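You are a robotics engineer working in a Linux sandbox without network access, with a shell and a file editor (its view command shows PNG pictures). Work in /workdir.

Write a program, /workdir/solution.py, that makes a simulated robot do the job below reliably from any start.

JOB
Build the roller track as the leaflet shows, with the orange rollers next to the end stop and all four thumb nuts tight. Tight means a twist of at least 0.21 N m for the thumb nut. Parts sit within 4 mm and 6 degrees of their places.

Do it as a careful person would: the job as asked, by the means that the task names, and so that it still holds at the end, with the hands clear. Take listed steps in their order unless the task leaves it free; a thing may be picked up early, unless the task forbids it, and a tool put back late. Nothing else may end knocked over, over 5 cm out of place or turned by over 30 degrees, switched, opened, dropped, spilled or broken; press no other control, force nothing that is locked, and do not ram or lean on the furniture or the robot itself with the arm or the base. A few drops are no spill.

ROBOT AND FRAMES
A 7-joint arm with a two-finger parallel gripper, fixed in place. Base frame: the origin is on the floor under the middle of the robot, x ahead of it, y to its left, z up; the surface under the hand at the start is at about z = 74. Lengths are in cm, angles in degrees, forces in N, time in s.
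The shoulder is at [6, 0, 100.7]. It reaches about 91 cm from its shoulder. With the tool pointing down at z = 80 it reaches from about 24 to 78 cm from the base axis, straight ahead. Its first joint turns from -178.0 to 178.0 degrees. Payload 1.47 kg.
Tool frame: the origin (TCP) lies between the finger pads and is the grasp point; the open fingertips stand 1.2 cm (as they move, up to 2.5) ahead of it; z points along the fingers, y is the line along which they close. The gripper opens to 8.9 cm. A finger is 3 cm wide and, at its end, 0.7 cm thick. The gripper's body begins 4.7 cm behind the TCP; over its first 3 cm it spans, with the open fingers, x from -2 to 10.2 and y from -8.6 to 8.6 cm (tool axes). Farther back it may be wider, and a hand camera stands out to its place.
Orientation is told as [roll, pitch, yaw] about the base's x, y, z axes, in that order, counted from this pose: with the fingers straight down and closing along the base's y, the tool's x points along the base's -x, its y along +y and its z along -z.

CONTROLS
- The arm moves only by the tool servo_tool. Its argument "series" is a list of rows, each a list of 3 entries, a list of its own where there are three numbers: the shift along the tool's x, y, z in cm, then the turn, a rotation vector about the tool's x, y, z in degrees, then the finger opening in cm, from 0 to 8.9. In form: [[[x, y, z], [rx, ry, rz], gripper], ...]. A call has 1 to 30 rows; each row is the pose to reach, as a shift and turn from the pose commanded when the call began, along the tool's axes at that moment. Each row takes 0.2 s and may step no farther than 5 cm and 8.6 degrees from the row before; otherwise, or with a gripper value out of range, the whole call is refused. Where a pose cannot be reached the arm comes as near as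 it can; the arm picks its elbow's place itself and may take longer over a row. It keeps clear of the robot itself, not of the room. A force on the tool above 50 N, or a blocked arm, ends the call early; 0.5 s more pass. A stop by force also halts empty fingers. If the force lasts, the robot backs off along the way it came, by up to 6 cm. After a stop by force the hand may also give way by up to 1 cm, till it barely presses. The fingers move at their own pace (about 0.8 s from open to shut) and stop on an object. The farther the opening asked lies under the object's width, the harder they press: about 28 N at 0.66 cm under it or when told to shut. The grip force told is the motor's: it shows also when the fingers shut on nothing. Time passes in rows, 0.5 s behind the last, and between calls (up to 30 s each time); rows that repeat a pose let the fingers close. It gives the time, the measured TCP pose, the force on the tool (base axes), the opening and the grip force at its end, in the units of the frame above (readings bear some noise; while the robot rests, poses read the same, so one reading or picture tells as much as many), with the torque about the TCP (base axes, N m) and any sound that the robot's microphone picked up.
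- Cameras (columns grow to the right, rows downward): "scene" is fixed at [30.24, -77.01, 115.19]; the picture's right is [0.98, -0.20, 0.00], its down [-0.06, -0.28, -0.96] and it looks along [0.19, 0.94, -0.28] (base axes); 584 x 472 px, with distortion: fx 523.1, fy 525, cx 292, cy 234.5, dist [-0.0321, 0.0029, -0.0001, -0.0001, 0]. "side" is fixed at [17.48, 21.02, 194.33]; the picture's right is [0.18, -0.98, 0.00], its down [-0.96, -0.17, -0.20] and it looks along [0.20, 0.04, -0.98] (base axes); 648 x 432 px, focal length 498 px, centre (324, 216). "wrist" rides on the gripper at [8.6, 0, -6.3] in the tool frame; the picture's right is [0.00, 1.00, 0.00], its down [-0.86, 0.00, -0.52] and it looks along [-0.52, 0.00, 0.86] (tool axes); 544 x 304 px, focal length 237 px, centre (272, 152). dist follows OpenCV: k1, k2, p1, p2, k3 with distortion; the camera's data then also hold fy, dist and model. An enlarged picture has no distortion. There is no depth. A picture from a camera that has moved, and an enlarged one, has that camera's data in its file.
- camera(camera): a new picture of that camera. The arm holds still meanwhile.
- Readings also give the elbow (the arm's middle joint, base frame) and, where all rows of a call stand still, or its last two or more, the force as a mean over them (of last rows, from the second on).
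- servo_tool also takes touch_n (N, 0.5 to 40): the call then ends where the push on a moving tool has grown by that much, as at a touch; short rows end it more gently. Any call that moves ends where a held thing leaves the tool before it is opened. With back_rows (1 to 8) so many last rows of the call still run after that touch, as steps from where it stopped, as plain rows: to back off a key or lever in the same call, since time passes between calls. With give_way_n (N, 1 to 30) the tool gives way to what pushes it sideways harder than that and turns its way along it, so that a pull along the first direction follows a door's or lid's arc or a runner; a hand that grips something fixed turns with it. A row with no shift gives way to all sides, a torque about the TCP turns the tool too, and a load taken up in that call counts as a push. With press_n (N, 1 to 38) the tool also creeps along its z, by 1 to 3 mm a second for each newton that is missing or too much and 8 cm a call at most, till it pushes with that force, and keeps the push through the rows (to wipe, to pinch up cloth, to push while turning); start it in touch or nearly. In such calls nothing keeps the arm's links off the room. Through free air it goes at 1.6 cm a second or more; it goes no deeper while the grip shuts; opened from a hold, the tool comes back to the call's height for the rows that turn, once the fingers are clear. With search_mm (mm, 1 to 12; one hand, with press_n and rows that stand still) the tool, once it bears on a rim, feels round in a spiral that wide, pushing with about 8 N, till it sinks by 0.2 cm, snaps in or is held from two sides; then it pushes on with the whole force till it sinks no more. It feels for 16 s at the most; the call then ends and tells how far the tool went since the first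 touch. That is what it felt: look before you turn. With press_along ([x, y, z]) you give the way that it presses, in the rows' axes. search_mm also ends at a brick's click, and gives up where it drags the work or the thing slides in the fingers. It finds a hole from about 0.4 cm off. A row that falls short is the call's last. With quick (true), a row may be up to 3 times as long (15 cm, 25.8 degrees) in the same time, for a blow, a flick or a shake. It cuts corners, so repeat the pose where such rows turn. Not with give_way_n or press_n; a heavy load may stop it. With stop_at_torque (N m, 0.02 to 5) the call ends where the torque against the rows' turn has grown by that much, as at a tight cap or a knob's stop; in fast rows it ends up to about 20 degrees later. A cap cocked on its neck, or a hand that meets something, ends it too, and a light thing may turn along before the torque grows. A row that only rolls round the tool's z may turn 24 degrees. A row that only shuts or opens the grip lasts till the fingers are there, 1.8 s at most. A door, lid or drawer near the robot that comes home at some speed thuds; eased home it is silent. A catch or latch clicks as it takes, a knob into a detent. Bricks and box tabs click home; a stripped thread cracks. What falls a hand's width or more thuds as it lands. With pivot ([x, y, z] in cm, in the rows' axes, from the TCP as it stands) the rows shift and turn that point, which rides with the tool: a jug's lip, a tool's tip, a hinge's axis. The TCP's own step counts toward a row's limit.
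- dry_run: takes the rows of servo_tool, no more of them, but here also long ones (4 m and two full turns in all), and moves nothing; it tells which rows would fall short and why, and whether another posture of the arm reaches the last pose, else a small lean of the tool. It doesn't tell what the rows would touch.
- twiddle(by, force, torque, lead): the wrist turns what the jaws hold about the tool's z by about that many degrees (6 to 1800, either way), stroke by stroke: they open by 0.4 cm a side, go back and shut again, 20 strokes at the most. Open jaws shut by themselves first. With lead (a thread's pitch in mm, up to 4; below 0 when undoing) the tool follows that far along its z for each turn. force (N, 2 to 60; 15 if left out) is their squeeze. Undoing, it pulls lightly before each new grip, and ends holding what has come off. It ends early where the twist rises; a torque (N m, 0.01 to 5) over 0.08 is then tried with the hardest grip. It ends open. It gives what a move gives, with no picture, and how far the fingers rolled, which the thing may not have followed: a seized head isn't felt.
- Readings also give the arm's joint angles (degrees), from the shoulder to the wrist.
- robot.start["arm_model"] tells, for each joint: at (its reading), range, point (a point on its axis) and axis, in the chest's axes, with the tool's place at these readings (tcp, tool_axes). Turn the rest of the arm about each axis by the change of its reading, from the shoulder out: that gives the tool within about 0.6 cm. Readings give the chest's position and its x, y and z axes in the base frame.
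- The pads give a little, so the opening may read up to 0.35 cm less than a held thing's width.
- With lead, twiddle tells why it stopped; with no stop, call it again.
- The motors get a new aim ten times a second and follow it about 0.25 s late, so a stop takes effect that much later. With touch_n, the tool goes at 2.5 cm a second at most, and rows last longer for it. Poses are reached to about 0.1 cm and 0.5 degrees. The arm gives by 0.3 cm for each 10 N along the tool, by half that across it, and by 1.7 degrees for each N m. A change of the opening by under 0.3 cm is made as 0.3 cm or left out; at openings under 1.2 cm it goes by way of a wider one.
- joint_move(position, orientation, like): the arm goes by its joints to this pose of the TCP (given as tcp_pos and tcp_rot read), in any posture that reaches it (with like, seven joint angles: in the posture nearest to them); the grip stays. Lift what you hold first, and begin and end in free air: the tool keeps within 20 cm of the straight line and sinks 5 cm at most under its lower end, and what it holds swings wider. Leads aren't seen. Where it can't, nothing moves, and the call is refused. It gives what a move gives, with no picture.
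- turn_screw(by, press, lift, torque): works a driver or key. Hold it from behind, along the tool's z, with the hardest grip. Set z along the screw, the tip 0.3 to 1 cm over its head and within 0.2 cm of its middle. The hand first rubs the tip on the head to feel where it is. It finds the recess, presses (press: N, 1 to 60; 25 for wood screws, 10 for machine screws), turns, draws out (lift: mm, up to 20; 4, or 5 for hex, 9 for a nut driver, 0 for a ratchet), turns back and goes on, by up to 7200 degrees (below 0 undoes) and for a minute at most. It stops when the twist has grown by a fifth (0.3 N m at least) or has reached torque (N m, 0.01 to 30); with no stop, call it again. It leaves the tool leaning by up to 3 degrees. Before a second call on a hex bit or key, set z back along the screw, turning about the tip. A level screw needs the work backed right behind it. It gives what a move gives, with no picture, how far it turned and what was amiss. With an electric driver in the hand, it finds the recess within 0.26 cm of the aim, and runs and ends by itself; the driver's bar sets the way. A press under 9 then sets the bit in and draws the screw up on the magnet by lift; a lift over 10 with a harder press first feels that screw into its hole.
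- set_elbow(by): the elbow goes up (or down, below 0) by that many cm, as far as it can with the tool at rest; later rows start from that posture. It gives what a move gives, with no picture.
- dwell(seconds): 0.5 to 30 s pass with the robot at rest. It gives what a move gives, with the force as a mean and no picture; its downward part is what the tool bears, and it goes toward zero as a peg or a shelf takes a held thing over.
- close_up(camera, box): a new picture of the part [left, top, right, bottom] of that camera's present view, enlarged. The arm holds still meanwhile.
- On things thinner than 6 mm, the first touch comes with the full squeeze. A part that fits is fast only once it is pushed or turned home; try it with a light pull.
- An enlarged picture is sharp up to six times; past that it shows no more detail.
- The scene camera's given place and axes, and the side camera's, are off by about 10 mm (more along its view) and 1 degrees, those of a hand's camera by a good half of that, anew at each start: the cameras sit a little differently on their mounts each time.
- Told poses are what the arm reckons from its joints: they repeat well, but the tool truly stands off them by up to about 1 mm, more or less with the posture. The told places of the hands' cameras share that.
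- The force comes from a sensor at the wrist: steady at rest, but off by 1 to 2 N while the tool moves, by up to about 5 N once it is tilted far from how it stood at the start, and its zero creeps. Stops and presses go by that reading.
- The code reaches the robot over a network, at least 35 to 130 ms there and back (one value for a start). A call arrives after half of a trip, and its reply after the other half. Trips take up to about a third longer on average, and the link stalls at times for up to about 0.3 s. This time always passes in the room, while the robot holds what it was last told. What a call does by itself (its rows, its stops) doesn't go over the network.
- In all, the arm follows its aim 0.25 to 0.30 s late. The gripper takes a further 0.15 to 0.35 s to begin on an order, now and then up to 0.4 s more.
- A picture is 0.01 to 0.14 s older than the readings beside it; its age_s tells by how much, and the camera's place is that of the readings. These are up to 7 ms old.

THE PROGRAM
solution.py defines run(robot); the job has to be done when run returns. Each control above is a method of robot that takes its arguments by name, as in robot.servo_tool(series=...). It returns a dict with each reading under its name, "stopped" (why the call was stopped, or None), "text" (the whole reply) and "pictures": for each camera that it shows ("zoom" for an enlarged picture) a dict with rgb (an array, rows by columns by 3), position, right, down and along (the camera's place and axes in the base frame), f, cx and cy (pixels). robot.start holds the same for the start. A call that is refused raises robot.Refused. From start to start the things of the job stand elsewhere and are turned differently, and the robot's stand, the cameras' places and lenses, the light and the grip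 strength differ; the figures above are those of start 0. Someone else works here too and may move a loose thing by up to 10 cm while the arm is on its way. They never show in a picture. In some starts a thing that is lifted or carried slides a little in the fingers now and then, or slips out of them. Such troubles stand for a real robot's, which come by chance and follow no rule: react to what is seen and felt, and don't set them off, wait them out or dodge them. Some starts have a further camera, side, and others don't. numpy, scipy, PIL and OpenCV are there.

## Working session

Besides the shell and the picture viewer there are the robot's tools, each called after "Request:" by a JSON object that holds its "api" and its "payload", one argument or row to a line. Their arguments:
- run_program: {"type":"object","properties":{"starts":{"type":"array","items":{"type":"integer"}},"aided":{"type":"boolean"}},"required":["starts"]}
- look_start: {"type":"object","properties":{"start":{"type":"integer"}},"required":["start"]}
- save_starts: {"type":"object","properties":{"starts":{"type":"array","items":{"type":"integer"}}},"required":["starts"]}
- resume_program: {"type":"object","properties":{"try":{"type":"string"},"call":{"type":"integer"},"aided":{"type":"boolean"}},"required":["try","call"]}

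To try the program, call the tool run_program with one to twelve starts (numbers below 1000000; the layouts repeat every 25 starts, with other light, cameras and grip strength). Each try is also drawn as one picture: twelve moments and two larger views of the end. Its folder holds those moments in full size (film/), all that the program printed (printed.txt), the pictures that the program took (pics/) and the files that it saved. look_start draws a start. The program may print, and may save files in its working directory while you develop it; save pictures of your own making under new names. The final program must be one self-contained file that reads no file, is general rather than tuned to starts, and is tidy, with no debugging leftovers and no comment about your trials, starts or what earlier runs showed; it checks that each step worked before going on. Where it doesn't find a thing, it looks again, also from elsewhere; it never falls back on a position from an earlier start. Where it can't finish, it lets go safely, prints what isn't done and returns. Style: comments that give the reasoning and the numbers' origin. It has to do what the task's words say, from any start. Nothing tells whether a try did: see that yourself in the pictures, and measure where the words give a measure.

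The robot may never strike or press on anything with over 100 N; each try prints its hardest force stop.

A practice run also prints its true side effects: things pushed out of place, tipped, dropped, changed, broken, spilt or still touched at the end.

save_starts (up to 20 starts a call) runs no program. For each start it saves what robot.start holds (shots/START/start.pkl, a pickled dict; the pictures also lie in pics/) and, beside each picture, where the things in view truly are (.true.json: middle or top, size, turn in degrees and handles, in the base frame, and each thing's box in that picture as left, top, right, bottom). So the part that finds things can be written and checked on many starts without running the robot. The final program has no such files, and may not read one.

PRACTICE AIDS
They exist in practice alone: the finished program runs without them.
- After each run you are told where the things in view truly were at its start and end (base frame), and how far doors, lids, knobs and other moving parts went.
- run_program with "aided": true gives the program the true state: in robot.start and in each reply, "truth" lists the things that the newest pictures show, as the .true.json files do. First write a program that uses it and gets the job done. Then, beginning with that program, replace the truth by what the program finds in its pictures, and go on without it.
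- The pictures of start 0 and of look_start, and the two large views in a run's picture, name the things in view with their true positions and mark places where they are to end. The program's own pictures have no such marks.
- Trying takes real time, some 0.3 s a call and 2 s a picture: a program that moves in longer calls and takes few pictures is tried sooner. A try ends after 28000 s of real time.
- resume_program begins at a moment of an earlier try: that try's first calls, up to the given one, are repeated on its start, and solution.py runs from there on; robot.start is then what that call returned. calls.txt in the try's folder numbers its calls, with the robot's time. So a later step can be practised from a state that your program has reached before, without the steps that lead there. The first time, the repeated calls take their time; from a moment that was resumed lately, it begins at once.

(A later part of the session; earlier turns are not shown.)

```bash
cd /workdir && cat src/g_job.py src/z_main.py
```

```text
# ---------------------------------------------------------------- the job

THREAD_PITCH = 0.125  # M8
NUT_START = 0.7  # a nut slips on to this height over its seat; there its thread takes
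TIGHT = 0.21  # as asked
SURELY_TIGHT = TIGHT + 0.08  # a margin for the sensor's noise (0.02) and its creeping zero (0.04)
PULL_TO = 0.36  # well over that, and about all that the pads' friction can pass on to a nut


class Job:
    def __init__(self, robot):
        self.arm = Arm(robot)
        self.bench = Bench(self.arm)
        self.planner = Planner(self.arm, self.bench)
        self.held = None  # the grasp in force
        self.outlooks = itertools.cycle((0, 5, -5))  # each new survey looks from a little further along
        self.troubles = (Trouble, robot.Refused)

    # -------- getting about

    def load(self):
        return self.held.part.boxes(self.arm.pose @ self.held.hold) if self.held else []

    def aloft(self, pose):
        """The way from a pose to where the hand and its load clear the studs and the leaflet."""
        points = skin(finger_boxes(2) + HAND + (self.held.part.boxes(self.held.hold) if self.held else []), 99)
        rise = max(0, self.bench.plate[2, 3] + STUD_HEIGHT + 1.6 * (not self.held) + 0.7 - apply(pose, points)[:, 2].min())
        way = [pose] + [self.arm.within(shifted(pose, Z * lift)) for lift in (min(rise, 4), rise)]
        way.append(shifted(way[-1], -self.bench.site[:3, 1] * max(0, self.bench.local(way[-1][:3, 3])[1] - 2)))
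        return way

    def travel(self, goal):
        self.arm.raise_elbow()
        way = self.aloft(self.arm.aim)[1:] + self.aloft(goal)[::-1]
        self.arm.move(*way, step=2.5 if self.held else 3.5)

    def park(self):
        self.travel(self.arm.facing(self.bench.site[:3, 3], 50))

    def look(self, target, distance, across=None):
        """Pictures from above.  The fingers hide the picture's lower middle, so a long thing
        is best seen lying across it."""
        arm = self.arm
        arm.raise_elbow()
        if arm.twist > 70:
            self.park()
            arm.unwind(arm.aim)
        swing = 0 if across is None else (bearing(across) - arm.outward(target)) % 180 - 90
        self.travel(arm.facing(target, distance, swing))
        return arm.overview(2)

    def survey(self):
        """Looks over the whole bench; the near row is there because the fingers hide the front."""
        views, site = [], self.bench.site @ frame(next(self.outlooks) * X)
        self.arm.opening = 0.8
        for x, y in ((36, 4), (0, 4), (-36, 4), (-32, -17), (0, -19), (32, -17)):
            views += self.look(apply(site, [x, y, 0]), 44, site[:3, 0])
        self.bench.locate_leaflet(views)
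        for name, place in self.bench.last_seen.items():
            if self.bench.missing(name) and name not in RINGS:
                with suppress(Trouble):  # the views from above may still show it
                    self.seek_fallen(name, np.r_[place[:2], self.bench.level + 3.5])  # midway up the track
        self.bench.recognise(views)

    def seek_fallen(self, name, place):
        arm, views, reach = self.arm, [], 10 + SHAPES[name].half[0]
        arm.opening = 8.9  # wide open, the fingers leave the picture's middle free
        for swing, pitch in ((0, 31), (70, 5), (-70, 5)):
            self.travel(arm.facing(place, 15 + reach, swing, pitch))
            views.append(arm.close_up([(frame(place), np.array([reach, reach, 0]))]))
        self.bench.recognise_fallen(name, place, views)

    def follow_track(self):
        """The plate lies loose on the bench, so its place is made sure of before the hand goes
        down to it.  A near view is good to 0.2; a move is measured from above.  Tells the move."""
        arm, bench, before = self.arm, self.bench, self.bench.plate
        if bench.see_track(arm.overview(), self.load())[1] > 0.25:
            views = self.look(before[:3, 3], 40, before[:3, 0])
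            pose, moved = bench.see_track(views, self.load(), anywhere=True)
            if moved == np.inf:
                raise Trouble('the track is not where it was')
            if moved > 0.2:
                bench.move_track(pose)
        return bench.plate @ inv(before)

    # -------- taking a part

    def find(self, name):
        """The nearest loose part of a kind, sought afresh from close by, and the views of it.  One
        that lies askew is in the way, so it comes first; a toppled one needs room, so it comes last."""
        bench = self.bench
        for _ in range(3):
            if not bench.loose(name):
                break
            known = min(bench.loose(name), key=lambda part: (not part.askew, not part.upright, norm(part.place - self.arm.shoulder)))
            self.arm.opening = GRIPS[name][0] + 1.2
            views = self.look(known.place, 22 + 0.8 * known.shape.half[0], None if name in RINGS else known.pose[:3, 0])
            if not known.askew:
                bench.forget(known)
            bench.recognise(views)
            for part in bench.loose(name):
                if norm(part.place - known.place) < 1.5:
                    return part, views
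            if bench.missing():
                break
        raise Trouble(f'the {name} is not where it was')

    def pick(self, grasp, views):
        arm, bench, part = self.arm, self.bench, grasp.part
        arm.opening = grasp.opening
        self.travel(grasp.start @ inv(grasp.hold) @ frame(-4 * Z))
        view = arm.close_up(part.boxes())
        pose, quality = bench.measure(part, [view])
        if quality < 0.45 or gap(pose, part.pose)[0] > 0.4:
            raise Trouble(f'the {part.name} is no longer where it was')
        likeness = inv(part.pose) @ grasp.start
        part.pose = bench.measure(part, [view] + views)[0]
        grasp.start = part.pose @ likeness
        tool = grasp.taken = grasp.start @ inv(grasp.hold)
        arm.move(tool @ frame(-3.5 * Z))
        arm.move(tool, step=0.4, touch_n=5)
        arm.grip(0)
        self.held, part.askew = grasp, False
        self.confirm_grip()
        # The camera judges changes of the hold better than the hold itself, unless that is far off.
        seen, quality = self.sight_in_hand()
        along = (inv(grasp.hold) @ seen)[0, 3]
        if abs(along) > 0.25 and quality > 0.7:
            grasp.hold = grasp.hold @ frame(along * X)
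        if gap(seen, grasp.hold)[0] < 0.35 and quality > 0.45:
            grasp.bias, grasp.quality = inv(seen) @ grasp.hold, quality

    def gripping(self, width):
        return width - 0.45 < self.arm.width < width + 0.35  # the pads give by up to 0.35

    def confirm_grip(self):
        if not self.gripping(self.held.width):
            raise Trouble(f'the {self.held.part.name} is not in the fingers')

    def sight_in_hand(self):
        """The part's pose in the fingers.  It may slide and turn in the pads' plane, most readily
        downwards.  Left out is what the camera can't tell: a plain part's place along its length
        with no end in sight, and a roller's tilt."""
        arm, grasp, name = self.arm, self.held, self.held.part.name
        view, shape = arm.close_up(self.load()), SHAPES[name]
        pose = view.tool @ grasp.hold @ inv(grasp.bias)
        axes, tilts = pose[:3, :3], name not in ROLLERS
        along = name != 'bar' if tilts else view.shows(apply(pose, [[7.6, 0, 1.2]]))[0]
        leeway, best = ((0.3 if tilts else 0.1) * along, 0.1, 0.3, 0.5 * tilts, 2 * tilts, 0.5), (pose, -1)
        for k, spans in enumerate(([0] * 6, (0, 0, 1.2, 0, 0, 0), (1.5 * along, 0, 1.2, 0, 8 * tilts, 0))):
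            if k < 2 or best[1] < 0.75 * grasp.quality:
                fit = refine(shape, search(shape, pose, [view], spans, axes), [view], leeway, axes)
                best = fit if fit[1] > best[1] + 0.08 else best
        return inv(view.tool) @ best[0], best[1]

    def inspect(self):
        """Brings the hold up to date, in case the part has slid."""
        self.confirm_grip()
        grasp = self.held
        seen, quality = self.sight_in_hand()
        if quality < 0.5 * grasp.quality:
            raise Trouble(f'the {grasp.part.name} has shifted in the fingers')
        distance, angle = gap(seen @ grasp.bias, grasp.hold)
        if distance > 0.08 or angle > 1.5:  # less is the noise of measuring
            grasp.hold = seen @ grasp.bias

    # -------- putting it in

    def tool_over(self, height):
        grasp = self.held
        name = grasp.part.name if grasp.seat in self.bench.seats else None  # only studs let it rock
        return self.planner.tool_for(name, shifted(grasp.end, Z * height), grasp.hold)

    def height(self):
        """How far the held part is over its seat."""
        return (self.arm.pose @ self.held.hold - self.held.end)[2, 3]

    def hover(self, seat):
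        self.travel(self.tool_over(seat.rise + 0.7)[0])
        self.held.end = self.follow_track() @ self.held.end
        if gap(self.arm.aim, self.tool_over(seat.rise + 0.7)[0])[0] > 1:
            self.travel(self.tool_over(seat.rise + 0.7)[0])
        self.inspect()
        self.arm.move(self.tool_over(seat.rise + 0.5)[0])

    def descend(self, lowest, aside=0.0):
        """Down the planned line, until the part touches something."""
        heights = [*np.arange(self.height() - 0.1, lowest, -0.2), lowest, lowest]
        self.arm.follow([shifted(self.tool_over(height)[0], aside) for height in heights], touch_n=5)
        self.confirm_grip()

    def lower(self, seat, lowest):
        """Down to a height over the seat; where the part catches, the hand feels its way on."""
        arm, aside = self.arm, np.zeros(3)
        while True:
            before = self.height()
            self.descend(lowest - 0.4, aside)
            caught = self.height()
            if caught > lowest + 0.2:
                arm.feel(7)
            if seat.name not in ROLLERS:  # a roller that tips as one end catches would seem to have slid
                self.inspect()
            if self.height() > max(lowest + 0.45, caught - 0.3):
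                arm.feel(9, search_mm=4)
            elif self.height() < lowest + 0.45:
                return
            aside = (arm.pose - self.tool_over(self.height())[0])[:3, 3] * [1, 1, 0]
            if self.height() > before - 0.2 or norm(aside) > 0.7:  # more than slips and errors explain
                raise Trouble(f'the {seat.name} does not go in')

    def hook(self, seat, tilt):
        """A tipped part goes onto the studs' threads until it wedges.  Tipping the hand further
        rocks it upright between the fingertips, and friction keeps it so as the hand comes back."""
        grasp, hold, shank = self.held, self.held.hold, seat.rise - THREAD_LENGTH
        self.lower(seat, seat.rise - min(THREAD_PLAY / np.radians(tilt), THREAD_LENGTH) - 0.1)
        for _ in range(2):
            pose = shifted(grasp.end, Z * self.height())
            engaged = min(seat.rise - self.height(), 2 * grasp.part.shape.half[2])
            further = tilt + np.degrees(THREAD_PLAY / engaged) + 1.5  # 1.5 of it springs back
            for way in ((further, THREAD_PLAY), (tilt, 0)):
                tool = self.planner.rocked(seat.name, pose, hold, *way)
                self.arm.follow(self.arm.path([tool], 0.4) + [tool] * 2)
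            grasp.hold = inv(tool) @ pose
            self.descend(shank - 1.0)
            if self.height() < shank - 0.6:
                break

    def insert(self, seat):
        self.hover(seat)
        tilt = self.tool_over(seat.rise - 1)[1]
        if tilt > FREE_TILT + 1:
            self.hook(seat, tilt)
        self.lower(seat, NUT_START * (seat.name == 'nut'))
        self.enter(seat, self.held.part)
        self.release()

    def enter(self, seat, part):
        """Notes that the part is in the seat."""
        seat.part, part.fitted = part, True
        part.pose = shifted(seat.pose, Z * NUT_START * (seat.name == 'nut'))

    def release(self):
        grasp, self.held = self.held, None
        self.arm.let_go(min(grasp.width + 0.6, grasp.opening))

    def set_down(self, tool):
        """Lays the held part down by touch, with the hand at about this pose.  A roller that is
        held by its axle can't be lifted, so it is drawn there."""
        arm, grasp = self.arm, self.held
        if grasp.width == AXLE:
            arm.follow(arm.path([tool], 0.3) + [tool] * 2, touch_n=8)
        else:
            self.travel(shifted(tool, 2.5 * Z))
            arm.follow([shifted(tool, Z * height) for height in np.arange(2.3, -0.7, -0.2)], touch_n=4)
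        grasp.part.pose = arm.pose @ grasp.hold
        self.release()

    def check(self, seat):
        """Measures a fitted part, from afar too if the nearest view leaves doubt.  One that has
        caught on something stands at least 1.2 too high."""
        part = seat.part
        for distance in (0, 22 + 0.8 * part.shape.half[0], 35):
            views = self.look(part.place, distance, part.pose[:3, 0]) if distance else [self.arm.close_up(part.boxes())]
            screens, axes, along = self.bench.obstacles(part)[1:], part.pose[:3, :3], part.name not in LONG
            pose = search(part.shape, part.pose, views, (0.3 * along, 0.3, 0, 0, 0, 0), axes, screens, 0.1)
            pose, quality = refine(part.shape, pose, views, (0.3 * along, 0.3, 0.5, 0, 0, 0.5), axes, screens)
            error = (inv(part.pose) @ pose)[:3, 3]
            if quality > 0.5 and norm(error[:2]) < 0.4 and abs(error[2]) < 0.6:
                return pose
        self.bench.forget(part)
        seat.part = None
        raise Trouble(f'the {seat.name} is not in its place')

    def fit(self, seat):
        """Fits a part.  One that can't be gripped as its seat needs is first laid better."""
        for _ in range(6):  # a nut on its head may need two moves and two quarter turns
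            part, views = self.find(seat.name)
            grasp = self.planner.grasp(part, seat) if part.upright else None
            grasp = grasp or self.planner.errand(part)
            if grasp is None:
                break
            self.pick(grasp, views)
            if grasp.seat is seat:
                self.insert(seat)
                return self.check(seat)
            self.set_down(grasp.end @ inv(grasp.hold))
        raise Trouble(f'the {seat.name} cannot be gripped as its place needs')

    # -------- the nuts

    def take_hold(self, tools, height):
        """Swings the open hand through these poses and grips the nut.  Gives the force and
        the moment before the grip, which are the sensor's zero in this posture."""
        arm = self.arm
        arm.move(*[shifted(tool, Z * height) for tool in tools])
        zero = arm.force, arm.moment
        arm.grip(0)
        if not self.gripping(GRIPS['nut'][0]):
            raise Trouble('the fingers missed the nut')
        return zero

    def approach(self, seat):
        """Brings the open hand over a nut on its stud.  Gives the stroke and the nut's height."""
        self.arm.opening = NUT_OPENING
        self.travel(shifted(self.planner.stroke(seat)[0], Z) @ frame(-3 * Z))
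        self.follow_track()
        height = (self.check(seat) - seat.pose)[2, 3]
        stroke = self.planner.stroke(seat)
        over = shifted(stroke[0], Z) @ frame(-3 * Z)
        if gap(self.arm.aim, over)[0] > 1:  # it took a second look from elsewhere
            self.travel(over)
        return stroke, max(height, 0)

    def run_down(self, seat):
        """Turns the nut down stroke by stroke until it meets the bar."""
        arm = self.arm
        stroke, height = self.approach(seat)
        sweep, back = 4 * (len(stroke) - 1), stroke[:1]
        for _ in range(int((height / THREAD_PITCH + 2) * 360 / sweep)):  # two turns to spare
            self.take_hold(back, height)
            heights = np.maximum(height - THREAD_PITCH / 90 * np.arange(len(stroke)), 0)
            stopped = arm.follow([shifted(tool, Z * up) for tool, up in zip(stroke, heights)][2::2], stop_at_torque=0.2)
            arm.grip(NUT_OPENING)
            reached = int(np.argmin([gap(arm.pose, tool)[1] for tool in stroke]))
            height, back = heights[reached], stroke[reached:0:-6] + stroke[:1]
            seat.part.pose = shifted(seat.pose, Z * height)
            if stopped and height < 0.15:
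                return arm.let_go(NUT_OPENING)
        raise Trouble('the nut does not come down onto the bar')

    def pull_tight(self, seat, least):
        """Turns the nut on in small steps until it bears the twist at rest.  (Moving, it shows
        more than it keeps.)  The pads hold best on its flats, which come by every 45 degrees."""
        arm = self.arm
        stroke, height = self.approach(seat)
        if height > 0.15:
            raise Trouble('the nut stands off the bar')
        force, moment = self.take_hold(stroke[:1], 0)
        seat.twist = 0
        for tool in stroke[1:]:
            arm.follow([tool] * 4)
            lever = (arm.pose - seat.pose)[:3, 3] / 100  # from the stud to the TCP, in m
            seat.twist = max(seat.twist, (arm.moment - moment + np.cross(lever, arm.force - force))[2])
            if seat.twist > PULL_TO:
                break
        arm.let_go(NUT_OPENING)
        if seat.twist < least:
            raise Trouble(f'the nut bears only {seat.twist:.2f} N m')

    # -------- the whole

    def at_seat(self, margin):
        """Whether the held part is in its seat on the track, or at most this far from clear of it."""
        grasp = self.held
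        return (grasp.seat in self.bench.seats
                and gap(self.arm.pose @ grasp.hold, grasp.end)[0] < grasp.seat.rise + margin)

    def withdraw(self):
        """Draws the held part out of its seat.  Tells whether it came."""
        while self.at_seat(1) and self.height() < self.held.seat.rise:
            before = self.height()
            self.arm.follow([self.tool_over(before + 0.3 * k)[0] for k in range(1, 9)], give_way_n=4)
            self.arm.aim = self.arm.pose
            if self.height() < before + 0.5:
                return False
        return self.gripping(self.held.width)

    def empty_hand(self):
        """Lays a held part back.  One that stays behind at its seat may be in all the same."""
        arm, grasp = self.arm, self.held
        if grasp is not None and self.gripping(grasp.width) and self.withdraw():
            return self.set_down(grasp.taken)
        left_at_seat, self.held = grasp is not None and self.at_seat(2), None
        if left_at_seat:
            self.enter(grasp.seat, grasp.part)
        elif grasp is not None:
            grasp.part.pose = arm.pose @ grasp.hold
            self.bench.forget(grasp.part)
        arm.let_go(max(arm.opening, arm.width + 0.6))
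        if left_at_seat:
            with suppress(Trouble):
                self.check(grasp.seat)

    def complete(self, seat):
        if seat.part is None:
            self.fit(seat)
        if seat.name == 'nut':
            self.run_down(seat)
            self.pull_tight(seat, TIGHT)

    def persist(self, step, *arguments):
        """Tries a step up to six times; from the third time on, with the hand set differently."""
        self.planner.shunned = []
        for attempt in range(6):
            try:
                if attempt:
                    self.empty_hand()
                    if self.bench.leaflet is not None and self.bench.missing():
                        self.survey()
                return step(*arguments)
            except self.troubles as trouble:
                print(f'Trouble: {trouble}')
                self.planner.shunned += [self.arm.aim] * (attempt > 0)
        raise Trouble('six tries at one step have failed')

    def build(self):
        self.persist(self.bench.locate_plate)
        self.persist(self.survey)
        for seat in self.bench.seats:
            self.persist(self.complete, seat)
        for seat in self.bench.seats[-4:]:  # a bar settles as its second nut is done up
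            self.persist(self.pull_tight, seat, SURELY_TIGHT)
        self.persist(self.park)

    def abandon(self):
        """Leaves the hand empty and clear of the work, as far as the arm can still do that."""
        with suppress(*self.troubles):
            self.empty_hand()
        with suppress(*self.troubles):
            if self.held is not None:  # it can't be laid back: down onto whatever is under it
                arm = self.arm
                arm.follow(arm.path([shifted(arm.aim, Z * (self.bench.level - arm.aim[2, 3]))], 0.3), touch_n=4)
                self.release()
            if self.bench.site is not None:
                self.park()

    def undone(self):
        seats = self.bench.seats or leaflet_steps(np.eye(4))
        return [f'fit {seat.name}' if seat.part is None else 'tighten nut' for seat in seats
                if seat.part is None or (seat.name == 'nut' and seat.twist < SURELY_TIGHT)]

    def run(self):
        try:
            self.build()
        except Trouble as trouble:
            print(f'Stopped: {trouble}')
            self.abandon()
        if self.undone():
            print('Not done: ' + ', '.join(self.undone()))
        else:
            print('The track is built; its nuts bear ' + ', '.join(f'{seat.twist:.2f}' for seat in self.bench.seats[-4:]) + ' N m.')


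def run(robot):
    Job(robot).run()
```

```bash
cd /workdir && cat tmp/t69.py; echo ------; cat tmp/t70.py; echo -----; cat src/b_parts.py
```

```text
exec(open('/workdir/tmp/rep.py').read())
import time
from multiprocessing import Pool
def desc(job,g):
    if g is None: return 'NONE'
    t=inv(g.hold); return f"p{np.degrees(np.arcsin(t[2,0])):.0f} tip{apply(t,[0,0,2.5]).round(1)} r{np.degrees(np.arcsin(np.clip(g.start[2,1],-1,1))):.0f} sw{job.arm.swing(g.start@t):.0f}"
def one(run):
    r=Replay(run); out=[]; done=set()
    for nm,n in (r.states if run[-3:]!='126' else r.states[:6]+r.states[-1:]):
        job=r.job(n); b=job.bench
        k,seat=next(((k,s) for k,s in enumerate(b.seats) if s.part is None),(0,None))
        if seat is None or k not in (5,7) or not b.loose(seat.name) or (k in done and run[-3:]!='126'): continue
        done.add(k); t=time.process_time()
        p=min(b.loose(seat.name),key=lambda p:norm(p.place-job.arm.shoulder)); steps=[]
        for _ in range(4):
            g=job.planner.grasp(p,seat) or job.planner.errand(p)
            steps.append(('' if g is None else 'IN ' if g.seat is seat else 'SLIDE ' if g.width==AXLE else 'MOVE ')+desc(job,g))
            if g is None or g.seat is seat: break
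            p.pose=frame(g.end[:3,3],p.pose[:3,:3])
        out.append(f'\n    {k}: '+' -> '.join(steps)+f' {time.process_time()-t:.0f}s')
    return run,''.join(out)
with Pool(2) as P:
    for x in P.imap(one,[os.path.basename(d) for d in sorted(glob.glob('/workdir/runs/047_*')) if d[-3:]!='131']+['038_start56']): print(*x,flush=True)
------
exec(open('/workdir/tmp/rep.py').read())
for run in ('047_start126','047_start133','047_start136'):
    r=Replay(run); job=r.job(r.states[5][1]); b=job.bench; a=job.arm
    p=min(b.loose('steel roller'),key=lambda p:norm(p.place-a.shoulder)); print(run,b.local(p.place),p.heading-bearing(b.site[:3,0]))
    ob=b.obstacles(p); hand=hand_skin(1.6)
    for cost,hold,d in holds('axle'):
        if hold[2,0]<-0.01: continue
        for extra,start in likenesses(p.name,p.pose):
            h=hold@frame(9.45*X); T=[start@frame(-w*X)@inv(h) for w in (0,2,3,4,5.3)]
            if a.spare(T[0])<0.3 or a.spare(T[0]@frame(-4*Z))<0.3 or a.spare(T[0])>2.0 or not a.reaches(T[0],0.3): continue
            C=[np.minimum(clearances(apply(t,hand),ob),clearances(apply(t@frame(-4*Z),hand),ob)) for t in T]
            if C[0].min()>0.12: print('  p',round(np.degrees(np.arcsin(hold[2,0]))),'d',d,'r',round(extra*15),'spare',round(a.spare(T[0]),1),[(round(float(c.min()),2),int(c.argmin())) for c in C])
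-----

# ---------------------------------------------------------------- the kit and the hand
# All sizes are the kit's own, measured in enlarged pictures.  A part's frame has its origin
# in the part's middle, x along a long part and z up.  The plate's frame lies in the middle
# of its top face, with x along the arrow.

PLATE_THICKNESS = 0.8
STUD_X, STUD_Y, STUD_HEIGHT = 15.0, 8.5, 9.9
STUDS = [(x, y) for y in (STUD_Y, -STUD_Y) for x in (-STUD_X, STUD_X)]
SLOTS, SLOT_WIDTH, SLOT_DEPTH = 4.6 * (np.arange(6) - 2.5), 0.9, 1.3
RAIL_HEIGHT, SLEEVE_HEIGHT, BAR_HEIGHT, NUT_HEIGHT, STOP_HEIGHT = 3.6, 3.0, 1.6, 1.6, 6.2
ROLLER_RADIUS, ROLLER_AXIS_HEIGHT = 1.35, 2.7
TRAY_THICKNESS = 0.8
LEAN = rot(-X * 30)  # of the leaflet, which stands behind the plate
ARROW = [(-12, -0.9), (2, -0.9), (2, -2.7), (8, 0), (2, 2.7), (2, 0.9), (-12, 0.9)]


class Shape:
    """The edges by which a thing is located, as sample points with their tangents and the
    normals of the two faces that meet there."""

    def __init__(self, half, core, shiny=False):
        self.half, self.shiny = np.array(half, float), shiny
        self.enough = 0.35 if shiny else 0.48  # share of its edges to be found; bright steel shows fewer
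        self.core = [(frame(), np.array(core, float))]  # solid: it hides the edges behind it
        self.samples = np.zeros((0, 4, 3))
        self.cylinders = []

    def add(self, *columns):
        self.samples = np.concatenate([self.samples, np.stack(np.broadcast_arrays(*columns), 1)])

    def line(self, a, b, face, other, count=None):
        a, b = np.array(a, float), np.array(b, float)
        share = np.linspace(0.15, 0.85, count or int(np.clip(norm(b - a), 6, 24)))
        self.add(a + share[:, None] * (b - a), unit(b - a), face, other)

    def circle(self, middle, face, radius, rim=False, count=24):
        """A circle on a face: a hole's mouth, or with `rim` the end of a cylinder."""
        angle = np.linspace(0, 2 * np.pi, count, endpoint=False)[:, None]
        out = np.cos(angle) * Y + np.sin(angle) * np.cross(face, Y)
        self.add(middle + radius * out, np.cross(face, out), face, out if rim else face)

    def block(self, middle=(0, 0, 0), top=True):
        for along in range(3):
            for i, j in itertools.product((-1, 1), repeat=2):
                face, other = i * np.eye(3)[along - 1], j * np.eye(3)[along - 2]
                if top or max(face[2], other[2]) < 1:
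                    centre, way = middle + (face + other) * self.half, np.eye(3)[along] * self.half
                    self.line(centre - way, centre + way, face, other)

    def cylinder(self, a, b, radius, count):
        self.cylinders.append((np.array(a, float), np.array(b, float), radius, count))

    def include(self, other, pose):
        point, *directions = other.samples.transpose(1, 0, 2)
        self.add(apply(pose, point), *(np.array(directions) @ pose[:3, :3].T))
        self.cylinders += [(apply(pose, a), apply(pose, b), *rest) for a, b, *rest in other.cylinders]
        self.core += placed(pose, other.core)

    def edges(self, pose, eye, screens):
        """Points and tangents of the edges that the eye sees, in the thing's own frame."""
        own_eye = apply(inv(pose), eye)
        point, tangent, face, other = self.samples.transpose(1, 0, 2)
        sight = unit(own_eye - point)
        facing = np.maximum((face * sight).sum(1), (other * sight).sum(1)) > 0.03
        points, tangents = [point[facing]], [tangent[facing]]
        for a, b, radius, count in self.cylinders:  # a cylinder's outline depends on the eye
            axis = unit(b - a)
            across = own_eye - a - (own_eye - a) @ axis * axis
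            if norm(across) > 1.5 * radius:
                sine = radius / norm(across)
                for side in (-1, 1):
                    out = sine * unit(across) + side * np.sqrt(1 - sine ** 2) * np.cross(axis, unit(across))
                    points.append(a + np.linspace(0.1, 0.9, count)[:, None] * (b - a) + radius * out)
                    tangents.append(np.tile(axis, (count, 1)))
        points, tangents = np.vstack(points), np.vstack(tangents)
        seen = ~hidden(apply(pose, points), eye, list(screens) + placed(pose, self.core))
        return points[seen], tangents[seen]


def plate_shape():
    shape = Shape((17, 10, PLATE_THICKNESS / 2), (0, 0, 0))
    shape.block(middle=-Z * PLATE_THICKNESS / 2)
    for a, b in zip(ARROW, ARROW[1:] + ARROW[:1]):
        shape.line((*a, 0.02), (*b, 0.02), Z, Z, count=20)
    for x, y in STUDS:
        shape.cylinder((x, y, 0), (x, y, STUD_HEIGHT), 0.4, 12)
    return shape


def leaflet_shape():
    """The leaflet's lower edge, 42 long and on a foot 0.3 thick, and the lower part of its sides."""
    shape, face, foot = Shape((21, 0, 0), (0, 0, 0)), LEAN @ -Y, 0.3 * Z
    shape.line(foot - 28 * X, foot + 28 * X, face, face, count=40)  # its samples span the middle 70 %
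    for end in (foot + 21 * X, foot - 21 * X):
        shape.line(end, end + LEAN @ Z * 9, face, face, count=20)
    return shape


def teeth_shape(face):
    """Where the slots cross a rail's top; with its chamfers a slot is 1.4 wide."""
    shape = Shape((16.5, 1.0, RAIL_HEIGHT / 2), (0, 0, 0))
    for x in np.r_[SLOTS - 0.7, SLOTS + 0.7]:
        shape.line(face * RAIL_HEIGHT / 2 + (x, -1, 0), face * RAIL_HEIGHT / 2 + (x, 1, 0), face, face)
    return shape


def rail_shape(toppled=False):
    top = RAIL_HEIGHT / 2
    shape = Shape((16.5, 1.0, top), (16.4, 0.9, top - 0.1))
    shape.block(top=False)
    shape.include(teeth_shape(Z), np.eye(4))
    for side in (-1, 1):
        shape.line((16.5 * side, -1, top), (16.5 * side, 1, top), Z, Z)
        for a, b in zip([-16.5, *(SLOTS + 0.7)], [*(SLOTS - 0.7), 16.5]):
            shape.line((a, side, top), (b, side, top), Z, side * Y)
    for x, face in itertools.product((-STUD_X, STUD_X), (Z, -Z)):
        shape.circle(x * X + top * face, face, 0.46)
    for x, side in itertools.product(SLOTS, (Y, -Y)) if toppled else ():  # it shows the slots' outline
        outline = side + np.array([(x + i * SLOT_WIDTH / 2, 0, top - depth)
                                   for i, depth in ((-1, 0.3), (-1, SLOT_DEPTH), (1, SLOT_DEPTH), (1, 0.3))])
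        for a, b in zip(outline, outline[1:]):
            shape.line(a, b, side, side)
    return shape


def bar_shape():
    shape = Shape((16.5, 1.1, BAR_HEIGHT / 2), (16.4, 1.0, 0.7))
    shape.block()
    for x, face in itertools.product((-STUD_X, STUD_X), (Z, -Z)):
        shape.circle(x * X + BAR_HEIGHT / 2 * face, face, 0.46)
    return shape


def stop_shape():
    shape = Shape((6.0, 0.8, STOP_HEIGHT / 2), (5.9, 0.7, 3.0))
    shape.block()
    return shape


def roller_shape(axle=0.4, body=1.39, shiny=False):
    shape = Shape((9.3, ROLLER_RADIUS, ROLLER_RADIUS), (7.2, 0.9, 0.9), shiny)
    shape.cylinder(-7.1 * X, 7.1 * X, body, 16)
    for end in (X, -X):
        shape.circle(7.1 * end, end, 1.39, rim=True)
        shape.circle(7.3 * end, end, 1.1, rim=True)  # the chamfer ends at the black bearing
        shape.cylinder(7.5 * end, 9.2 * end, axle, 8)
        shape.circle(9.3 * end, end, axle, rim=True, count=12)
    return shape


def ring_shape(radius, height, bore, collar=0.0):
    """A sleeve, or a nut's head, which stands on a narrow collar."""
    shape = Shape((radius, radius, height / 2), (0.65 * radius, 0.65 * radius, height / 2 - collar - 0.1))
    top, bottom = Z * height / 2, Z * (collar - height / 2)
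    shape.cylinder(bottom, top, radius, 8)
    for middle, face in ((top, Z), (bottom, -Z)):
        shape.circle(middle, face, radius, rim=True, count=36)
        shape.circle(middle, face, bore)
    return shape


PLATE, LEAFLET = plate_shape(), leaflet_shape()
# Bright steel mirrors the wood along its outline, so on the bench it looks 0.1 slimmer.
ON_WOOD = {'steel roller': roller_shape(0.3, 1.29, True), 'orange roller': roller_shape(0.3, 1.39, True)}
SHAPES = {'rail': rail_shape(), 'steel roller': roller_shape(), 'orange roller': roller_shape(),
          'end stop': stop_shape(), 'sleeve': ring_shape(1.0, SLEEVE_HEIGHT, 0.44),
          'bar': bar_shape(), 'nut': ring_shape(1.48, NUT_HEIGHT, 0.42, 0.5)}
TOPPLED_SHAPES = {**SHAPES, 'rail': rail_shape(toppled=True), 'nut': ring_shape(1.48, NUT_HEIGHT, 0.42, 0.5)}
TOPPLED_SHAPES['nut'].include(ring_shape(0.79, 0.5, 0.42), frame(-0.55 * Z))  # it shows its bright collar
COUNTS = {'rail': 2, 'steel roller': 4, 'orange roller': 2, 'end stop': 1, 'sleeve': 4,
          'bar': 2, 'nut': 4}
RINGS = ('sleeve', 'nut')
ROLLERS = ('steel roller', 'orange roller')


def fingertip(opening):
    """How far the tips stand ahead of the TCP: the fingers swing on links 5.5 long."""
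    return np.sqrt(5.5 ** 2 - (opening / 2 - 0.9) ** 2) - 3.0


def finger_boxes(opening):
    tip, boxes = fingertip(opening), []
    for side in (-1, 1):
        pad = side * opening / 2
        boxes += [box(-1.6, 1.6, pad, pad + side * 0.7, tip - 0.9, tip),
                  box(-1.6, 1.6, pad, pad + side * 1.35, tip - 4.0, tip - 0.9),
                  box(-1.6, 1.6, pad, pad + side * 2.3, tip - 5.0, tip - 4.0),
                  box(-1.2, 1.2, pad, pad + side * 3.6, tip - 6.0, tip - 5.0),
                  box(-1.0, 1.0, pad, pad + side * 5.1, tip - 9.0, tip - 6.0)]
    return boxes


HAND = [box(-2.7, 2.7, -5.2, 5.2, -8.0, -4.7), box(-3.8, 3.8, -5.2, 5.2, -15.0, -8.0),
        box(7.5, 11.8, -1.5, 1.5, -10.8, -5.8),  # the camera
        box(3.0, 8.6, -0.7, 0.7, -13.0, -8.5),  # its stalk
        box(-6.0, -3.0, -2.5, 2.5, -12.5, -8.2),  # the box on the other side
        box(-5.0, 5.0, -5.0, 5.0, -28.0, -15.0)]  # the wrist
HAND_SKIN = skin(HAND, 0.8)  # so close that no stud passes between its points
```

```bash
cd /workdir && cat src/d_arm.py src/e_bench.py
```

```text
# ---------------------------------------------------------------- moving

LEAST_SPARE = 0.3  # of the arm's reach; stretched further, it no longer follows its rows


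class Arm:
    """The arm in base-frame poses.  Rows count from the commanded pose, so that is kept."""

    def __init__(self, robot):
        self.robot, self.reading = robot, robot.start
        self.model = {key: np.array(value) for key, value in robot.start['arm_model'].items()}
        self.chest = frame(robot.start['chest position'], np.array(robot.start['chest axes']).T)
        self.rest = frame(self.model['tcp'], Rotation.from_matrix(self.model['tool_axes'].T).as_matrix())
        self.shoulder = apply(self.chest, self.model['point'][1])
        self.aim = self.chest @ self.rest
        self.opening = min(8.9, self.width)
        self.tool_to_camera = inv(self.aim) @ camera_pose(robot.start['pictures']['wrist'])
        self.mount = np.eye(4)  # from the camera's told pose to its true one

    @property
    def pose(self):
        turn = Rotation.from_euler('xyz', self.reading['tcp_rot'], degrees=True).as_matrix()
        return frame(self.reading['tcp_pos'], turn @ np.diag([-1.0, 1, -1]))

    @property
    def width(self):
        return self.reading['gripper_width']

    @property
    def force(self):
        return np.array(self.reading['force'])

    @property
    def moment(self):
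        return np.array(self.reading['moment'])

    def outward(self, place):
        return bearing(place - self.shoulder)

    def swing(self, pose):
        """The camera's heading, counted from straight away from the robot.  The last joint
        ends 175 degrees either way from there."""
        return wrap(bearing(pose[:3, 0]) - self.outward(pose[:3, 3]))

    def joints_for(self, pose):
        """Joint angles with the elbow up and over the line to the hand, or None."""
        goal = inv(self.chest) @ pose
        joints = np.array([self.outward(pose[:3, 3]), 20, 0, 90, 0, 65, -self.swing(pose)])
        for _ in range(40):
            chain, axes, pivots = np.eye(4), [], []
            turns = Rotation.from_rotvec(self.model['axis'] * (joints - self.model['at'])[:, None], degrees=True)
            for axis, pivot, turn in zip(self.model['axis'], self.model['point'], turns.as_matrix()):
                axes.append(chain[:3, :3] @ axis)
                pivots.append(apply(chain, pivot))
                chain = chain @ frame(pivot - turn @ pivot, turn)
            tool = chain @ self.rest
            error = np.r_[(goal - tool)[:3, 3] / 30, np.radians(rotvec(goal[:3, :3] @ tool[:3, :3].T))]
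            if norm(error) < 1e-3:
                low, high = self.model['range'].T
                return joints if ((joints > low + 5) & (joints < high - 5)).all() else None
            jacobian = np.c_[np.cross(axes, tool[:3, 3] - pivots) / 30, axes].T
            step = jacobian.T @ np.linalg.solve(jacobian @ jacobian.T + 0.002 * np.eye(6), error)
            joints = joints + np.degrees(step) * min(1, 0.4 / norm(step))
        return None

    def spare(self, pose):
        """How much farther the arm could stretch.  By the arm's model, upper arm and forearm
        make 64.88, and the wrist lies 24.68 up the tool's axis and 7.6 beside it."""
        way = pose[:3, 3] - 24.68 * pose[:3, 2] - self.shoulder
        along = way @ pose[:3, 2]
        return 64.88 - np.hypot(along, np.sqrt(way @ way - along ** 2) - 7.6)

    def reaches(self, pose, spare=1.0):
        """Whether the pose has reach to spare and keeps the wrist bent (straight, it is singular)."""
        if self.spare(pose) < spare or abs(self.swing(pose)) > 140:
            return False
        joints = self.joints_for(pose)
        return joints is not None and joints[5] > 22

    def within(self, pose):
        """The pose, drawn in towards the robot if it is out of reach."""
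        while self.spare(pose) < LEAST_SPARE and norm((pose[:3, 3] - self.shoulder)[:2]) > 20:
            pose = shifted(pose, -0.1 * rot(Z * self.outward(pose[:3, 3]))[:, 0])
        return pose

    def between(self, start, end, step):
        """Poses along a straight line; the hand turns the way that its last joint allows."""
        turn = wrap(self.outward(end[:3, 3]) - self.outward(start[:3, 3])) + self.swing(end) - self.swing(start)
        lean = rotvec(start[:3, :3].T @ rot(-Z * turn) @ end[:3, :3])
        way = end[:3, 3] - start[:3, 3]
        count = int(np.ceil(max(norm(way) / step, (abs(turn) + norm(lean)) / min(8.3, 2.25 * step), 1e-6)))
        return [frame(start[:3, 3] + way * k, rot(Z * turn * k) @ start[:3, :3] @ rot(lean * k))
                for k in np.arange(1, count + 1) / count]

    def path(self, goals, step):
        return [pose for a, b in zip([self.aim, *goals], goals) for pose in self.between(a, b, step)]

    def follow(self, poses, **options):
        """Runs through the poses, one a row.  Tells why it stopped early, if it did."""
        while poses:
            rows = []
            for pose in poses[:30]:
                change = inv(self.aim) @ pose
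                rows.append([change[:3, 3].tolist(), rotvec(change[:3, :3]).tolist(), float(self.opening)])
                if norm(rows[-1][1]) > 160:
                    break
            self.reading = self.robot.servo_tool(series=rows, **options)
            if self.reading['stopped']:
                self.aim = self.pose
                return self.reading['stopped']
            self.aim, poses = poses[len(rows) - 1], poses[len(rows):]
        return None

    def move(self, *goals, step=3.5, **options):
        """Through free air and to rest: the last pose is held while the arm catches up.  Where
        the straight way leads out of reach, as when a leaning hand swings round, it bends inwards."""
        for _ in range(2):
            way = [self.within(pose) for pose in self.path(goals, step)[:-1]] + [goals[-1]]
            stopped = self.follow(self.path(way, 1.05 * step) + [goals[-1]] * 3, **options)
            if stopped:
                raise Trouble(stopped)
            # Stops and presses shift the commanded pose; at rest the readings show where it is.
            distance, angle = gap(self.pose, goals[-1])
            if distance < 0.25 and angle < 1.5:
                error = inv(self.aim) @ self.pose
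                self.aim = self.aim @ frame(0.6 * error[:3, 3], rot(0.6 * rotvec(error[:3, :3])))
                return
            self.aim, goals = self.pose, goals[-1:]
        if distance > 0.6 or angle > 3:
            raise Trouble('the arm fell short')

    def feel(self, force, **options):
        """Presses straight down with this force."""
        down = (-Z @ self.aim[:3, :3]).tolist()
        stopped = self.follow([self.aim] * 5, press_n=force, press_along=down, **options)
        self.aim = self.pose
        return stopped

    def grip(self, opening):
        self.opening = opening
        self.follow([self.aim] * 4)

    def let_go(self, opening):
        """Opens the fingers and backs them off along their length."""
        self.grip(min(opening, 8.9))
        self.move(*[self.within(self.aim @ frame(-back * Z)) for back in (2, 4)], step=1.5)

    @property
    def twist(self):
        """How far the upper arm is turned from its plain posture.  Rows let this creep, until
        the arm would meet the body or a joint its end."""
        return abs(self.reading['joint angles'][2])

    def raise_elbow(self):
        if self.twist > 25:
            self.reading = self.robot.set_elbow(by=30)

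    def unwind(self, pose):
        """To a pose high in free air, with the joints in their plain posture."""
        turn = Rotation.from_matrix(pose[:3, :3] @ np.diag([-1.0, 1, -1])).as_euler('xyz', degrees=True)
        self.reading = self.robot.joint_move(position=pose[:3, 3].tolist(), orientation=turn.tolist(),
                                             like=self.joints_for(pose).tolist())
        self.aim = pose
        self.move(pose)

    def facing(self, target, distance, swing=0, pitch=31):
        """A tool pose from which the camera looks at the target (at pitch 31, straight down).
        Where that is out of reach, the hand leans outwards or inwards as far as it has to."""
        away = self.outward(target)
        for lean in sorted(range(-60, 61, 4), key=abs):
            axes = rot(-lean * rot(Z * away)[:, 1]) @ tool_axes(away + swing, pitch)
            pose = frame(target - axes @ (self.tool_to_camera[:3, 3] + distance * self.tool_to_camera[:3, 2]), axes)
            if self.reaches(pose):
                return pose
        raise Trouble('no viewpoint within reach')

    def picture(self, left, top, right, bottom):
        reply = self.robot.close_up(camera='wrist', box=[float(v) for v in (left, top, right, bottom)])
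        return View(reply['pictures']['zoom'], self.mount, self.tool_to_camera, self.width)

    def overview(self, tiles=1):
        """All that the camera sees; in more tiles it shows more detail."""
        size = np.array(self.robot.start['pictures']['wrist']['rgb'].shape[1::-1])
        tile = size * min(1, 1.04 / tiles)  # tiles overlap a little
        corners = itertools.product(*np.linspace((0, 0), size - tile, tiles).T)
        return [self.picture(*corner, *(corner + tile)) for corner in corners]

    def close_up(self, boxes):
        """A picture just large enough for as much of the boxes as is in sight."""
        whole = View(self.robot.start['pictures']['wrist'], self.mount, self.tool_to_camera, self.width)
        whole.told = self.pose @ self.tool_to_camera
        whole.correct(self.mount)
        pixels = np.clip(whole.project(skin(boxes, 3)), 0, whole.size)
        half = whole.size * np.clip((np.ptp(pixels, axis=0) / whole.size).max() + 0.03, 1 / 5, 1) / 2
        middle = np.clip((pixels.min(0) + pixels.max(0)) / 2, half, whole.size - half)
        return self.picture(*(middle - half), *(middle + half))


# ---------------------------------------------------------------- knowing the bench

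# For each part: length, width and bore of the patch of colour that it shows from above.
PATCHES = {'rail': (33, 2.0, 0), 'bar': (33, 2.2, 0), 'end stop': (12, 1.6, 0),
           'steel roller': (14.5, 2.7, 0), 'orange roller': (14.5, 2.7, 0),
           'sleeve': (2.0, 2.0, 0.3), 'nut': (3.0, 3.0, 0.3)}
# A part that slips from the fingers may topple: by what turn, and the patch that it then shows.
TOPPLED = {'rail': [(180 * X, (33, 2.0, 0)), (90 * X, (33, 3.4, 0)), (-90 * X, (33, 3.4, 0))],
           'sleeve': [(90 * Y, (3.0, 2.0, 0))],
           'nut': [(180 * Y, (3.0, 3.0, 0.8)), (90 * Y, (1.2, 2.9, 0)), (-90 * Y, (1.2, 2.9, 0))]}
BENCH_TOP = box(-60, 60, -27.5, 30, -4, -PLATE_THICKNESS)  # around the plate, as far as parts may lie
LEAFLET_BOX = frame(axes=LEAN) @ frame((0, 8.5, 16)), np.array([22.5, 10, 16])  # with its prop and a margin
PLATE_BOXES = [box(-17, 17, -10, 10, -PLATE_THICKNESS, 0),
               *[box(x - 0.4, x + 0.4, y - 0.4, y + 0.4, 0, STUD_HEIGHT) for x, y in STUDS],
               *[box(13.5, 16.5, 4.0 * side, 6.7 * side, 0, 2.6) for side in (-1, 1)]]  # the stop's brackets
TRAY = box(-6.7, 6.7, -2.7, 2.7, -ROLLER_RADIUS - TRAY_THICKNESS, -ROLLER_RADIUS)  # under each roller


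class Bench:
    """Where the plate and the parts are."""

    def __init__(self, arm):
        self.arm = arm
        self.level = 74.0  # as told; the calibration measures it
        self.plate = None
        self.site = None  # the plate's first pose: the bench is counted from there
        self.leaflet = None
        self.seats = []
        self.parts = []
        self.grooves = []  # the places of the rollers' tray
        self.last_seen = {}  # for each kind of part, where one went missing

    def local(self, points):
        return apply(inv(self.site), points)

    def loose(self, name):
        return [part for part in self.parts if part.name == name and not part.fitted]

    def missing(self, *names):
        """How many parts (of these kinds) are not accounted for."""
        return sum(COUNTS[name] - sum(part.name == name for part in self.parts) for name in names or COUNTS)

    def forget(self, part):
        self.parts.remove(part)
        self.last_seen.setdefault(part.name, part.place)

    def obstacles(self, without=None):
        tray = [piece for groove in self.grooves for piece in placed(groove, [TRAY])]
        return (placed(self.site, [BENCH_TOP]) + placed(self.leaflet, [LEAFLET_BOX]) + placed(self.plate, PLATE_BOXES)
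                + tray + [piece for part in self.parts if part is not without for piece in part.boxes()])

    def free_places(self, part):
        """Where a part can be laid down with room around it, those in easiest reach first."""
        if part.name in ROLLERS:  # anywhere but in the tray it would roll off
            poses, room = self.grooves, 0.5
            things = [piece for other in self.parts for piece in other.boxes()]
        else:
            poses = [self.site @ frame((x, y, -PLATE_THICKNESS), rot(Z * turn)) @ part.posture
                     for x in range(-42, 43, 2) for y in range(-23, 5, 3)
                     for turn in range(0, 180 if part.upright else 360, 90)]
            poses = [pose for pose in poses if self.local(apply(pose, skin(part.boxes(np.eye(4)), 99)))[:, 1].min() > -25]
            things, room = self.obstacles()[1:], 2.5
            if part.name == 'rail' and not part.upright:  # the lane that it came from may be all the room there is
                things, room = self.obstacles(part)[1:], 0.7
        poses = sorted(poses, key=lambda pose: abs(norm((pose[:3, 3] - self.arm.shoulder)[:2]) - 50))
        return [pose for pose in poses if clearances(skin(part.boxes(pose), 1.5), things, room).min() >= room]

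    def locate_plate(self):
        arm = self.arm
        arm.opening = 0.8  # nearly shut, the fingers hide least
        arm.move(shifted(arm.aim, Z * max(2, self.level + 42 - arm.aim[2, 3])))
        for k, heading in enumerate((10, -30, 50, -70, 90, 30, -10, -50, 70)):
            target = np.r_[(arm.shoulder + 52 * rot(Z * heading)[:, 0])[:2], self.level]
            (arm.move if k else arm.unwind)(arm.facing(target, 52))
            plate = find_plate(arm.overview(), self.level)
            if plate is not None:
                return self.calibrate(frame([*plate[:2, 3], self.level + PLATE_THICKNESS],
                                            rot(Z * bearing(plate[:3, 0]))))
        raise Trouble('the base plate is not to be seen')

    def calibrate(self, plate):
        """The plate is seen from eight sides; only the true mount makes all views agree."""
        arm, views, sightings = self.arm, [], []
        for along, distance, swing, pitch in ((-14, 36, 0, 25), (4, 34, 100, 28), (-4, 27, 70, 0),
                                              (-10, 26, 0, 0), (10, 26, 0, 0), (4, 27, -70, 0),
                                              (-4, 34, -100, 28), (14, 36, 0, 25)):
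            arm.move(arm.facing(apply(plate, along * X), distance, swing, pitch))
            pair = [arm.close_up(placed(plate, [box(0, x, -11, 11, 0, 3)])) for x in (-18, 18)]
            seen, quality = match_plate(pair, plate)
            if quality > 0.45:
                views += pair
                sightings.append((pair[0].told, inv(pair[0].pose) @ seen))
        if len(sightings) < 5:
            raise Trouble('the base plate was not seen well enough')
        self.plate, arm.mount, miss = calibrate(views, *reconcile(sightings, plate))
        self.level = self.plate[2, 3] - PLATE_THICKNESS
        if miss > 0.06:  # a pixel in these views
            raise Trouble('the views of the base plate disagree')
        self.site, self.seats = self.plate, leaflet_steps(self.plate)

    def locate_leaflet(self, views):
        pose, axes = self.site @ frame((0, 19, -PLATE_THICKNESS)), self.site[:3, :3]
        pose = search(LEAFLET, pose, views, (14, 8, 0, 0, 0, 16), axes, step=0.4)
        pose = search(LEAFLET, pose, views, (0.6, 0.6, 0, 0, 0, 1), axes, step=0.15)
        pose, quality = refine(LEAFLET, pose, views, (1, 1, 0, 0, 0, 1))
        if quality < 0.35:  # more than the wood's grain gives by chance
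            raise Trouble('the leaflet is not to be seen')
        self.leaflet = pose

    def see_track(self, views, screens=(), anywhere=False):
        """The plate's pose, measured with all that is fitted to it, and how far that puts the
        studs from where they were (inf if the views don't show the track)."""
        track, pose = Shape(PLATE.half, (0, 0, 0)), self.plate
        track.include(PLATE, np.eye(4))
        for part in self.parts:
            if part.fitted:
                track.include(part.shape, inv(self.plate) @ part.pose)
        if anywhere:
            pose = search(track, pose, views, (12, 12, 0, 0, 0, 30), screens=screens, step=0.6)
        pose = search(track, pose, views, (0.75, 0.75, 0, 0, 0, 1.5), screens=screens, step=0.15)
        pose, quality = refine(track, pose, views, (1, 1, 0, 0, 0, 1), screens=screens)
        moved = norm(apply(pose - self.plate, [(x, y, 0) for x, y in STUDS]), axis=1).max()
        return pose, moved if quality > 0.4 else np.inf

    def move_track(self, pose):
        for thing in self.seats + [part for part in self.parts if part.fitted]:
            thing.pose = pose @ inv(self.plate) @ thing.pose
        self.plate = pose

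    def recognise(self, views):
        """Brings the loose parts up to date: those in sight are checked, missing ones sought."""
        for part in [part for part in self.parts if not part.fitted]:
            if self.in_sight(part, views, self.obstacles(part)) and self.measure(part, views)[1] < part.shape.enough:
                self.forget(part)
        corners = apply(self.site, skin([BENCH_TOP], 999))
        plan = Map(views, corners.min(0), corners.max(0))
        for name in filter(self.missing, SHAPES):
            found = [(colour + self.examine(part, views), part) for colour, part in self.candidates(name, plan)]
            for merit, part in sorted(found, key=lambda entry: -entry[0]):
                if merit > 1.05 and self.missing(name) and self.vacant(part):  # colour and edges must both agree
                    self.parts.append(part)
        for part in self.loose('steel roller') + self.loose('orange roller'):
            if (len(self.grooves) < len(SLOTS) and abs(self.local(part.place)[2] - ROLLER_RADIUS) < 0.4
                    and all(gap(part.pose, groove)[0] > 2 for groove in self.grooves)):
                self.grooves.append(part.pose)
        self.last_seen = {name: place for name, place in self.last_seen.items() if self.missing(name)}

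    def on_plate(self, place):
        return (abs(apply(inv(self.plate), [*place, 0])[:2]) < PLATE.half[:2]).all()

    def bases(self, name, place):
        """How high over the bench a loose part may rest there.  Rollers come in a tray."""
        if self.on_plate(place):
            return [PLATE_THICKNESS]
        if name not in ROLLERS:
            return [0]
        in_tray = len(self.grooves) < len(SLOTS) or any(norm(place - groove[:2, 3]) < 2 for groove in self.grooves)
        return [TRAY_THICKNESS] if in_tray else [0, TRAY_THICKNESS]

    def candidates(self, name, plan):
        """The patches that have a part's colour and size: how well (0 to 1), and the part there."""
        for turn, patch in [(0 * Y, PATCHES[name]), *TOPPLED.get(name, ())]:
            posture = Part(name, frame(axes=rot(turn))).posture
            # The outline lies on top, but on a cylinder that lies on its side it runs at mid-height.
            outline = TRAY_THICKNESS + ROLLER_RADIUS if name in ROLLERS else posture[2, 3] * (1 if turn[1] % 180 else 2)
            for place, heading, colour in plan.peaks(plan.of(name, self.level + outline), *patch, COUNTS[name] + 6):
                for base in self.bases(name, place):
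                    yield colour, Part(name, frame([*place, self.level + base], rot(Z * heading)) @ posture)

    def examine(self, part, views):
        """Fits a candidate's edges.  Tells the share that was found, or 0 if it can't be the part."""
        if not self.vacant(part):
            return 0
        spans = (0.6, 0.6, 0, 0, 0, 0 if part.round else 15) if part.name in RINGS else (1.5, 0.9, 0, 0, 0, 3)
        part.pose = search(part.shape, part.pose, views, spans, rot(Z * part.heading), step=0.15)
        part.pose, quality = self.measure(part, views)
        # From above, a rail on its teeth differs from an upright one only in showing no slots.
        if part.name == 'rail' and part.inverted and refine(teeth_shape(-Z), part.pose, views, (1, 0, 0, 0, 0, 0))[1] > 0.25:
            return 0
        return quality * (quality > part.shape.enough and self.in_sight(part, views))

    def outlines(self, name, place, view):
        """Level parts that look like something within 12 of a place, the best likeness first.  Steel
        is as grey as the plate, so rollers are sought everywhere instead of by their colour."""
        if name in ROLLERS:
            parts = [Part(name, frame(place, rot(Z * heading)) @ frame(across * Y))
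                     for heading, across in itertools.product(range(0, 180, 10), range(-12, 13, 3))]
        else:
            parts = [part for _, part in self.candidates(name, Map([view], place - 35, place + 35))]
        likeness = {}
        for part in parts:
            axes = rot(Z * part.heading)
            pose = search(part.shape, part.pose, [view], (12, 1.5, 0, 0, 0, 5), axes, step=0.25)
            part.pose, likeness[part] = refine(part.shape, pose, [view], (1, 1, 1, 0, 3, 2), axes)
        return sorted(parts, key=lambda part: -likeness[part])

    def recognise_fallen(self, name, place, views):
        """Seeks a long part that has come down on other things near a place.  The first view,
        from above, shows where it may lie; the others add its height, slope and roll."""
        rolls, fits = name not in ROLLERS, {}

        def fit(pose, spans):
            part = Part(name, pose, askew=True)
            axes, sight = rot(Z * part.heading), unit(views[0].eye - part.place)
            pose = search(part.shape, pose, views, spans, np.c_[axes[:, :2], sight], step=0.25)
            part.pose, quality = refine(part.shape, pose, views, (1, 1, 1, 15 * rolls, 2, 2), axes, self.obstacles()[1:])
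            fits[part] = quality * self.vacant(part)

        for part, roll in itertools.product(self.outlines(name, place, views[0])[:25], (-20, 0, 20) if rolls else (0,)):
            fit(turned(part.pose, roll * part.pose[:3, 0], part.place), (0.5, 0.25, 3.5, 0, 20, 2))
        for part in sorted(fits, key=fits.get)[-8:]:  # at the right height, its place and heading show better
            fit(part.pose, (0.75, 0.75, 0.75, 0, 4, 6))
        found = [part for part in fits if fits[part] > 0.55 and self.in_sight(part, views, self.obstacles())]
        if found and not self.plain_to_see(max(found, key=fits.get)):
            self.parts.append(max(found, key=fits.get))

    def plain_to_see(self, part):
        """Whether the usual search will find a part: it rests squarely (within 3 degrees and 0.4)
        on the bench, the tray or the plate, and is not as grey as what it lies on."""
        height = part.place[2] - self.level - part.posture[2, 3]
        return (angle_between(part.pose[2, :3], part.posture[2, :3]) < 3
                and min(abs(height - base) for base in self.bases(part.name, part.place[:2])) < 0.4
                and not (part.name == 'steel roller' and self.on_plate(part.place[:2])))

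    def in_sight(self, part, views, screens=()):
        """Whether both ends of a part show; else nothing tells where it lies along its length."""
        ends = apply(part.pose, part.shape.half * np.array([[1, 0, 1], [-1, 0, 1]]))
        return np.any([view.shows(ends, screens) for view in views], axis=0).all()

    def vacant(self, part):
        """Whether a part can lie there: on the bench, and not inside something known."""
        x, y, _ = self.local(part.place)
        things = self.obstacles(part)[1:]
        return abs(x) < 60 and -27.5 < y < 30 and clearances(part.place[None], things).min() > 0.5

    def measure(self, part, views):
        leeway = (1, 1, 0, 0, 0, 0 if part.round else 2)
        return refine(part.shape, part.pose, views, leeway, screens=self.obstacles(part)[1:])
```

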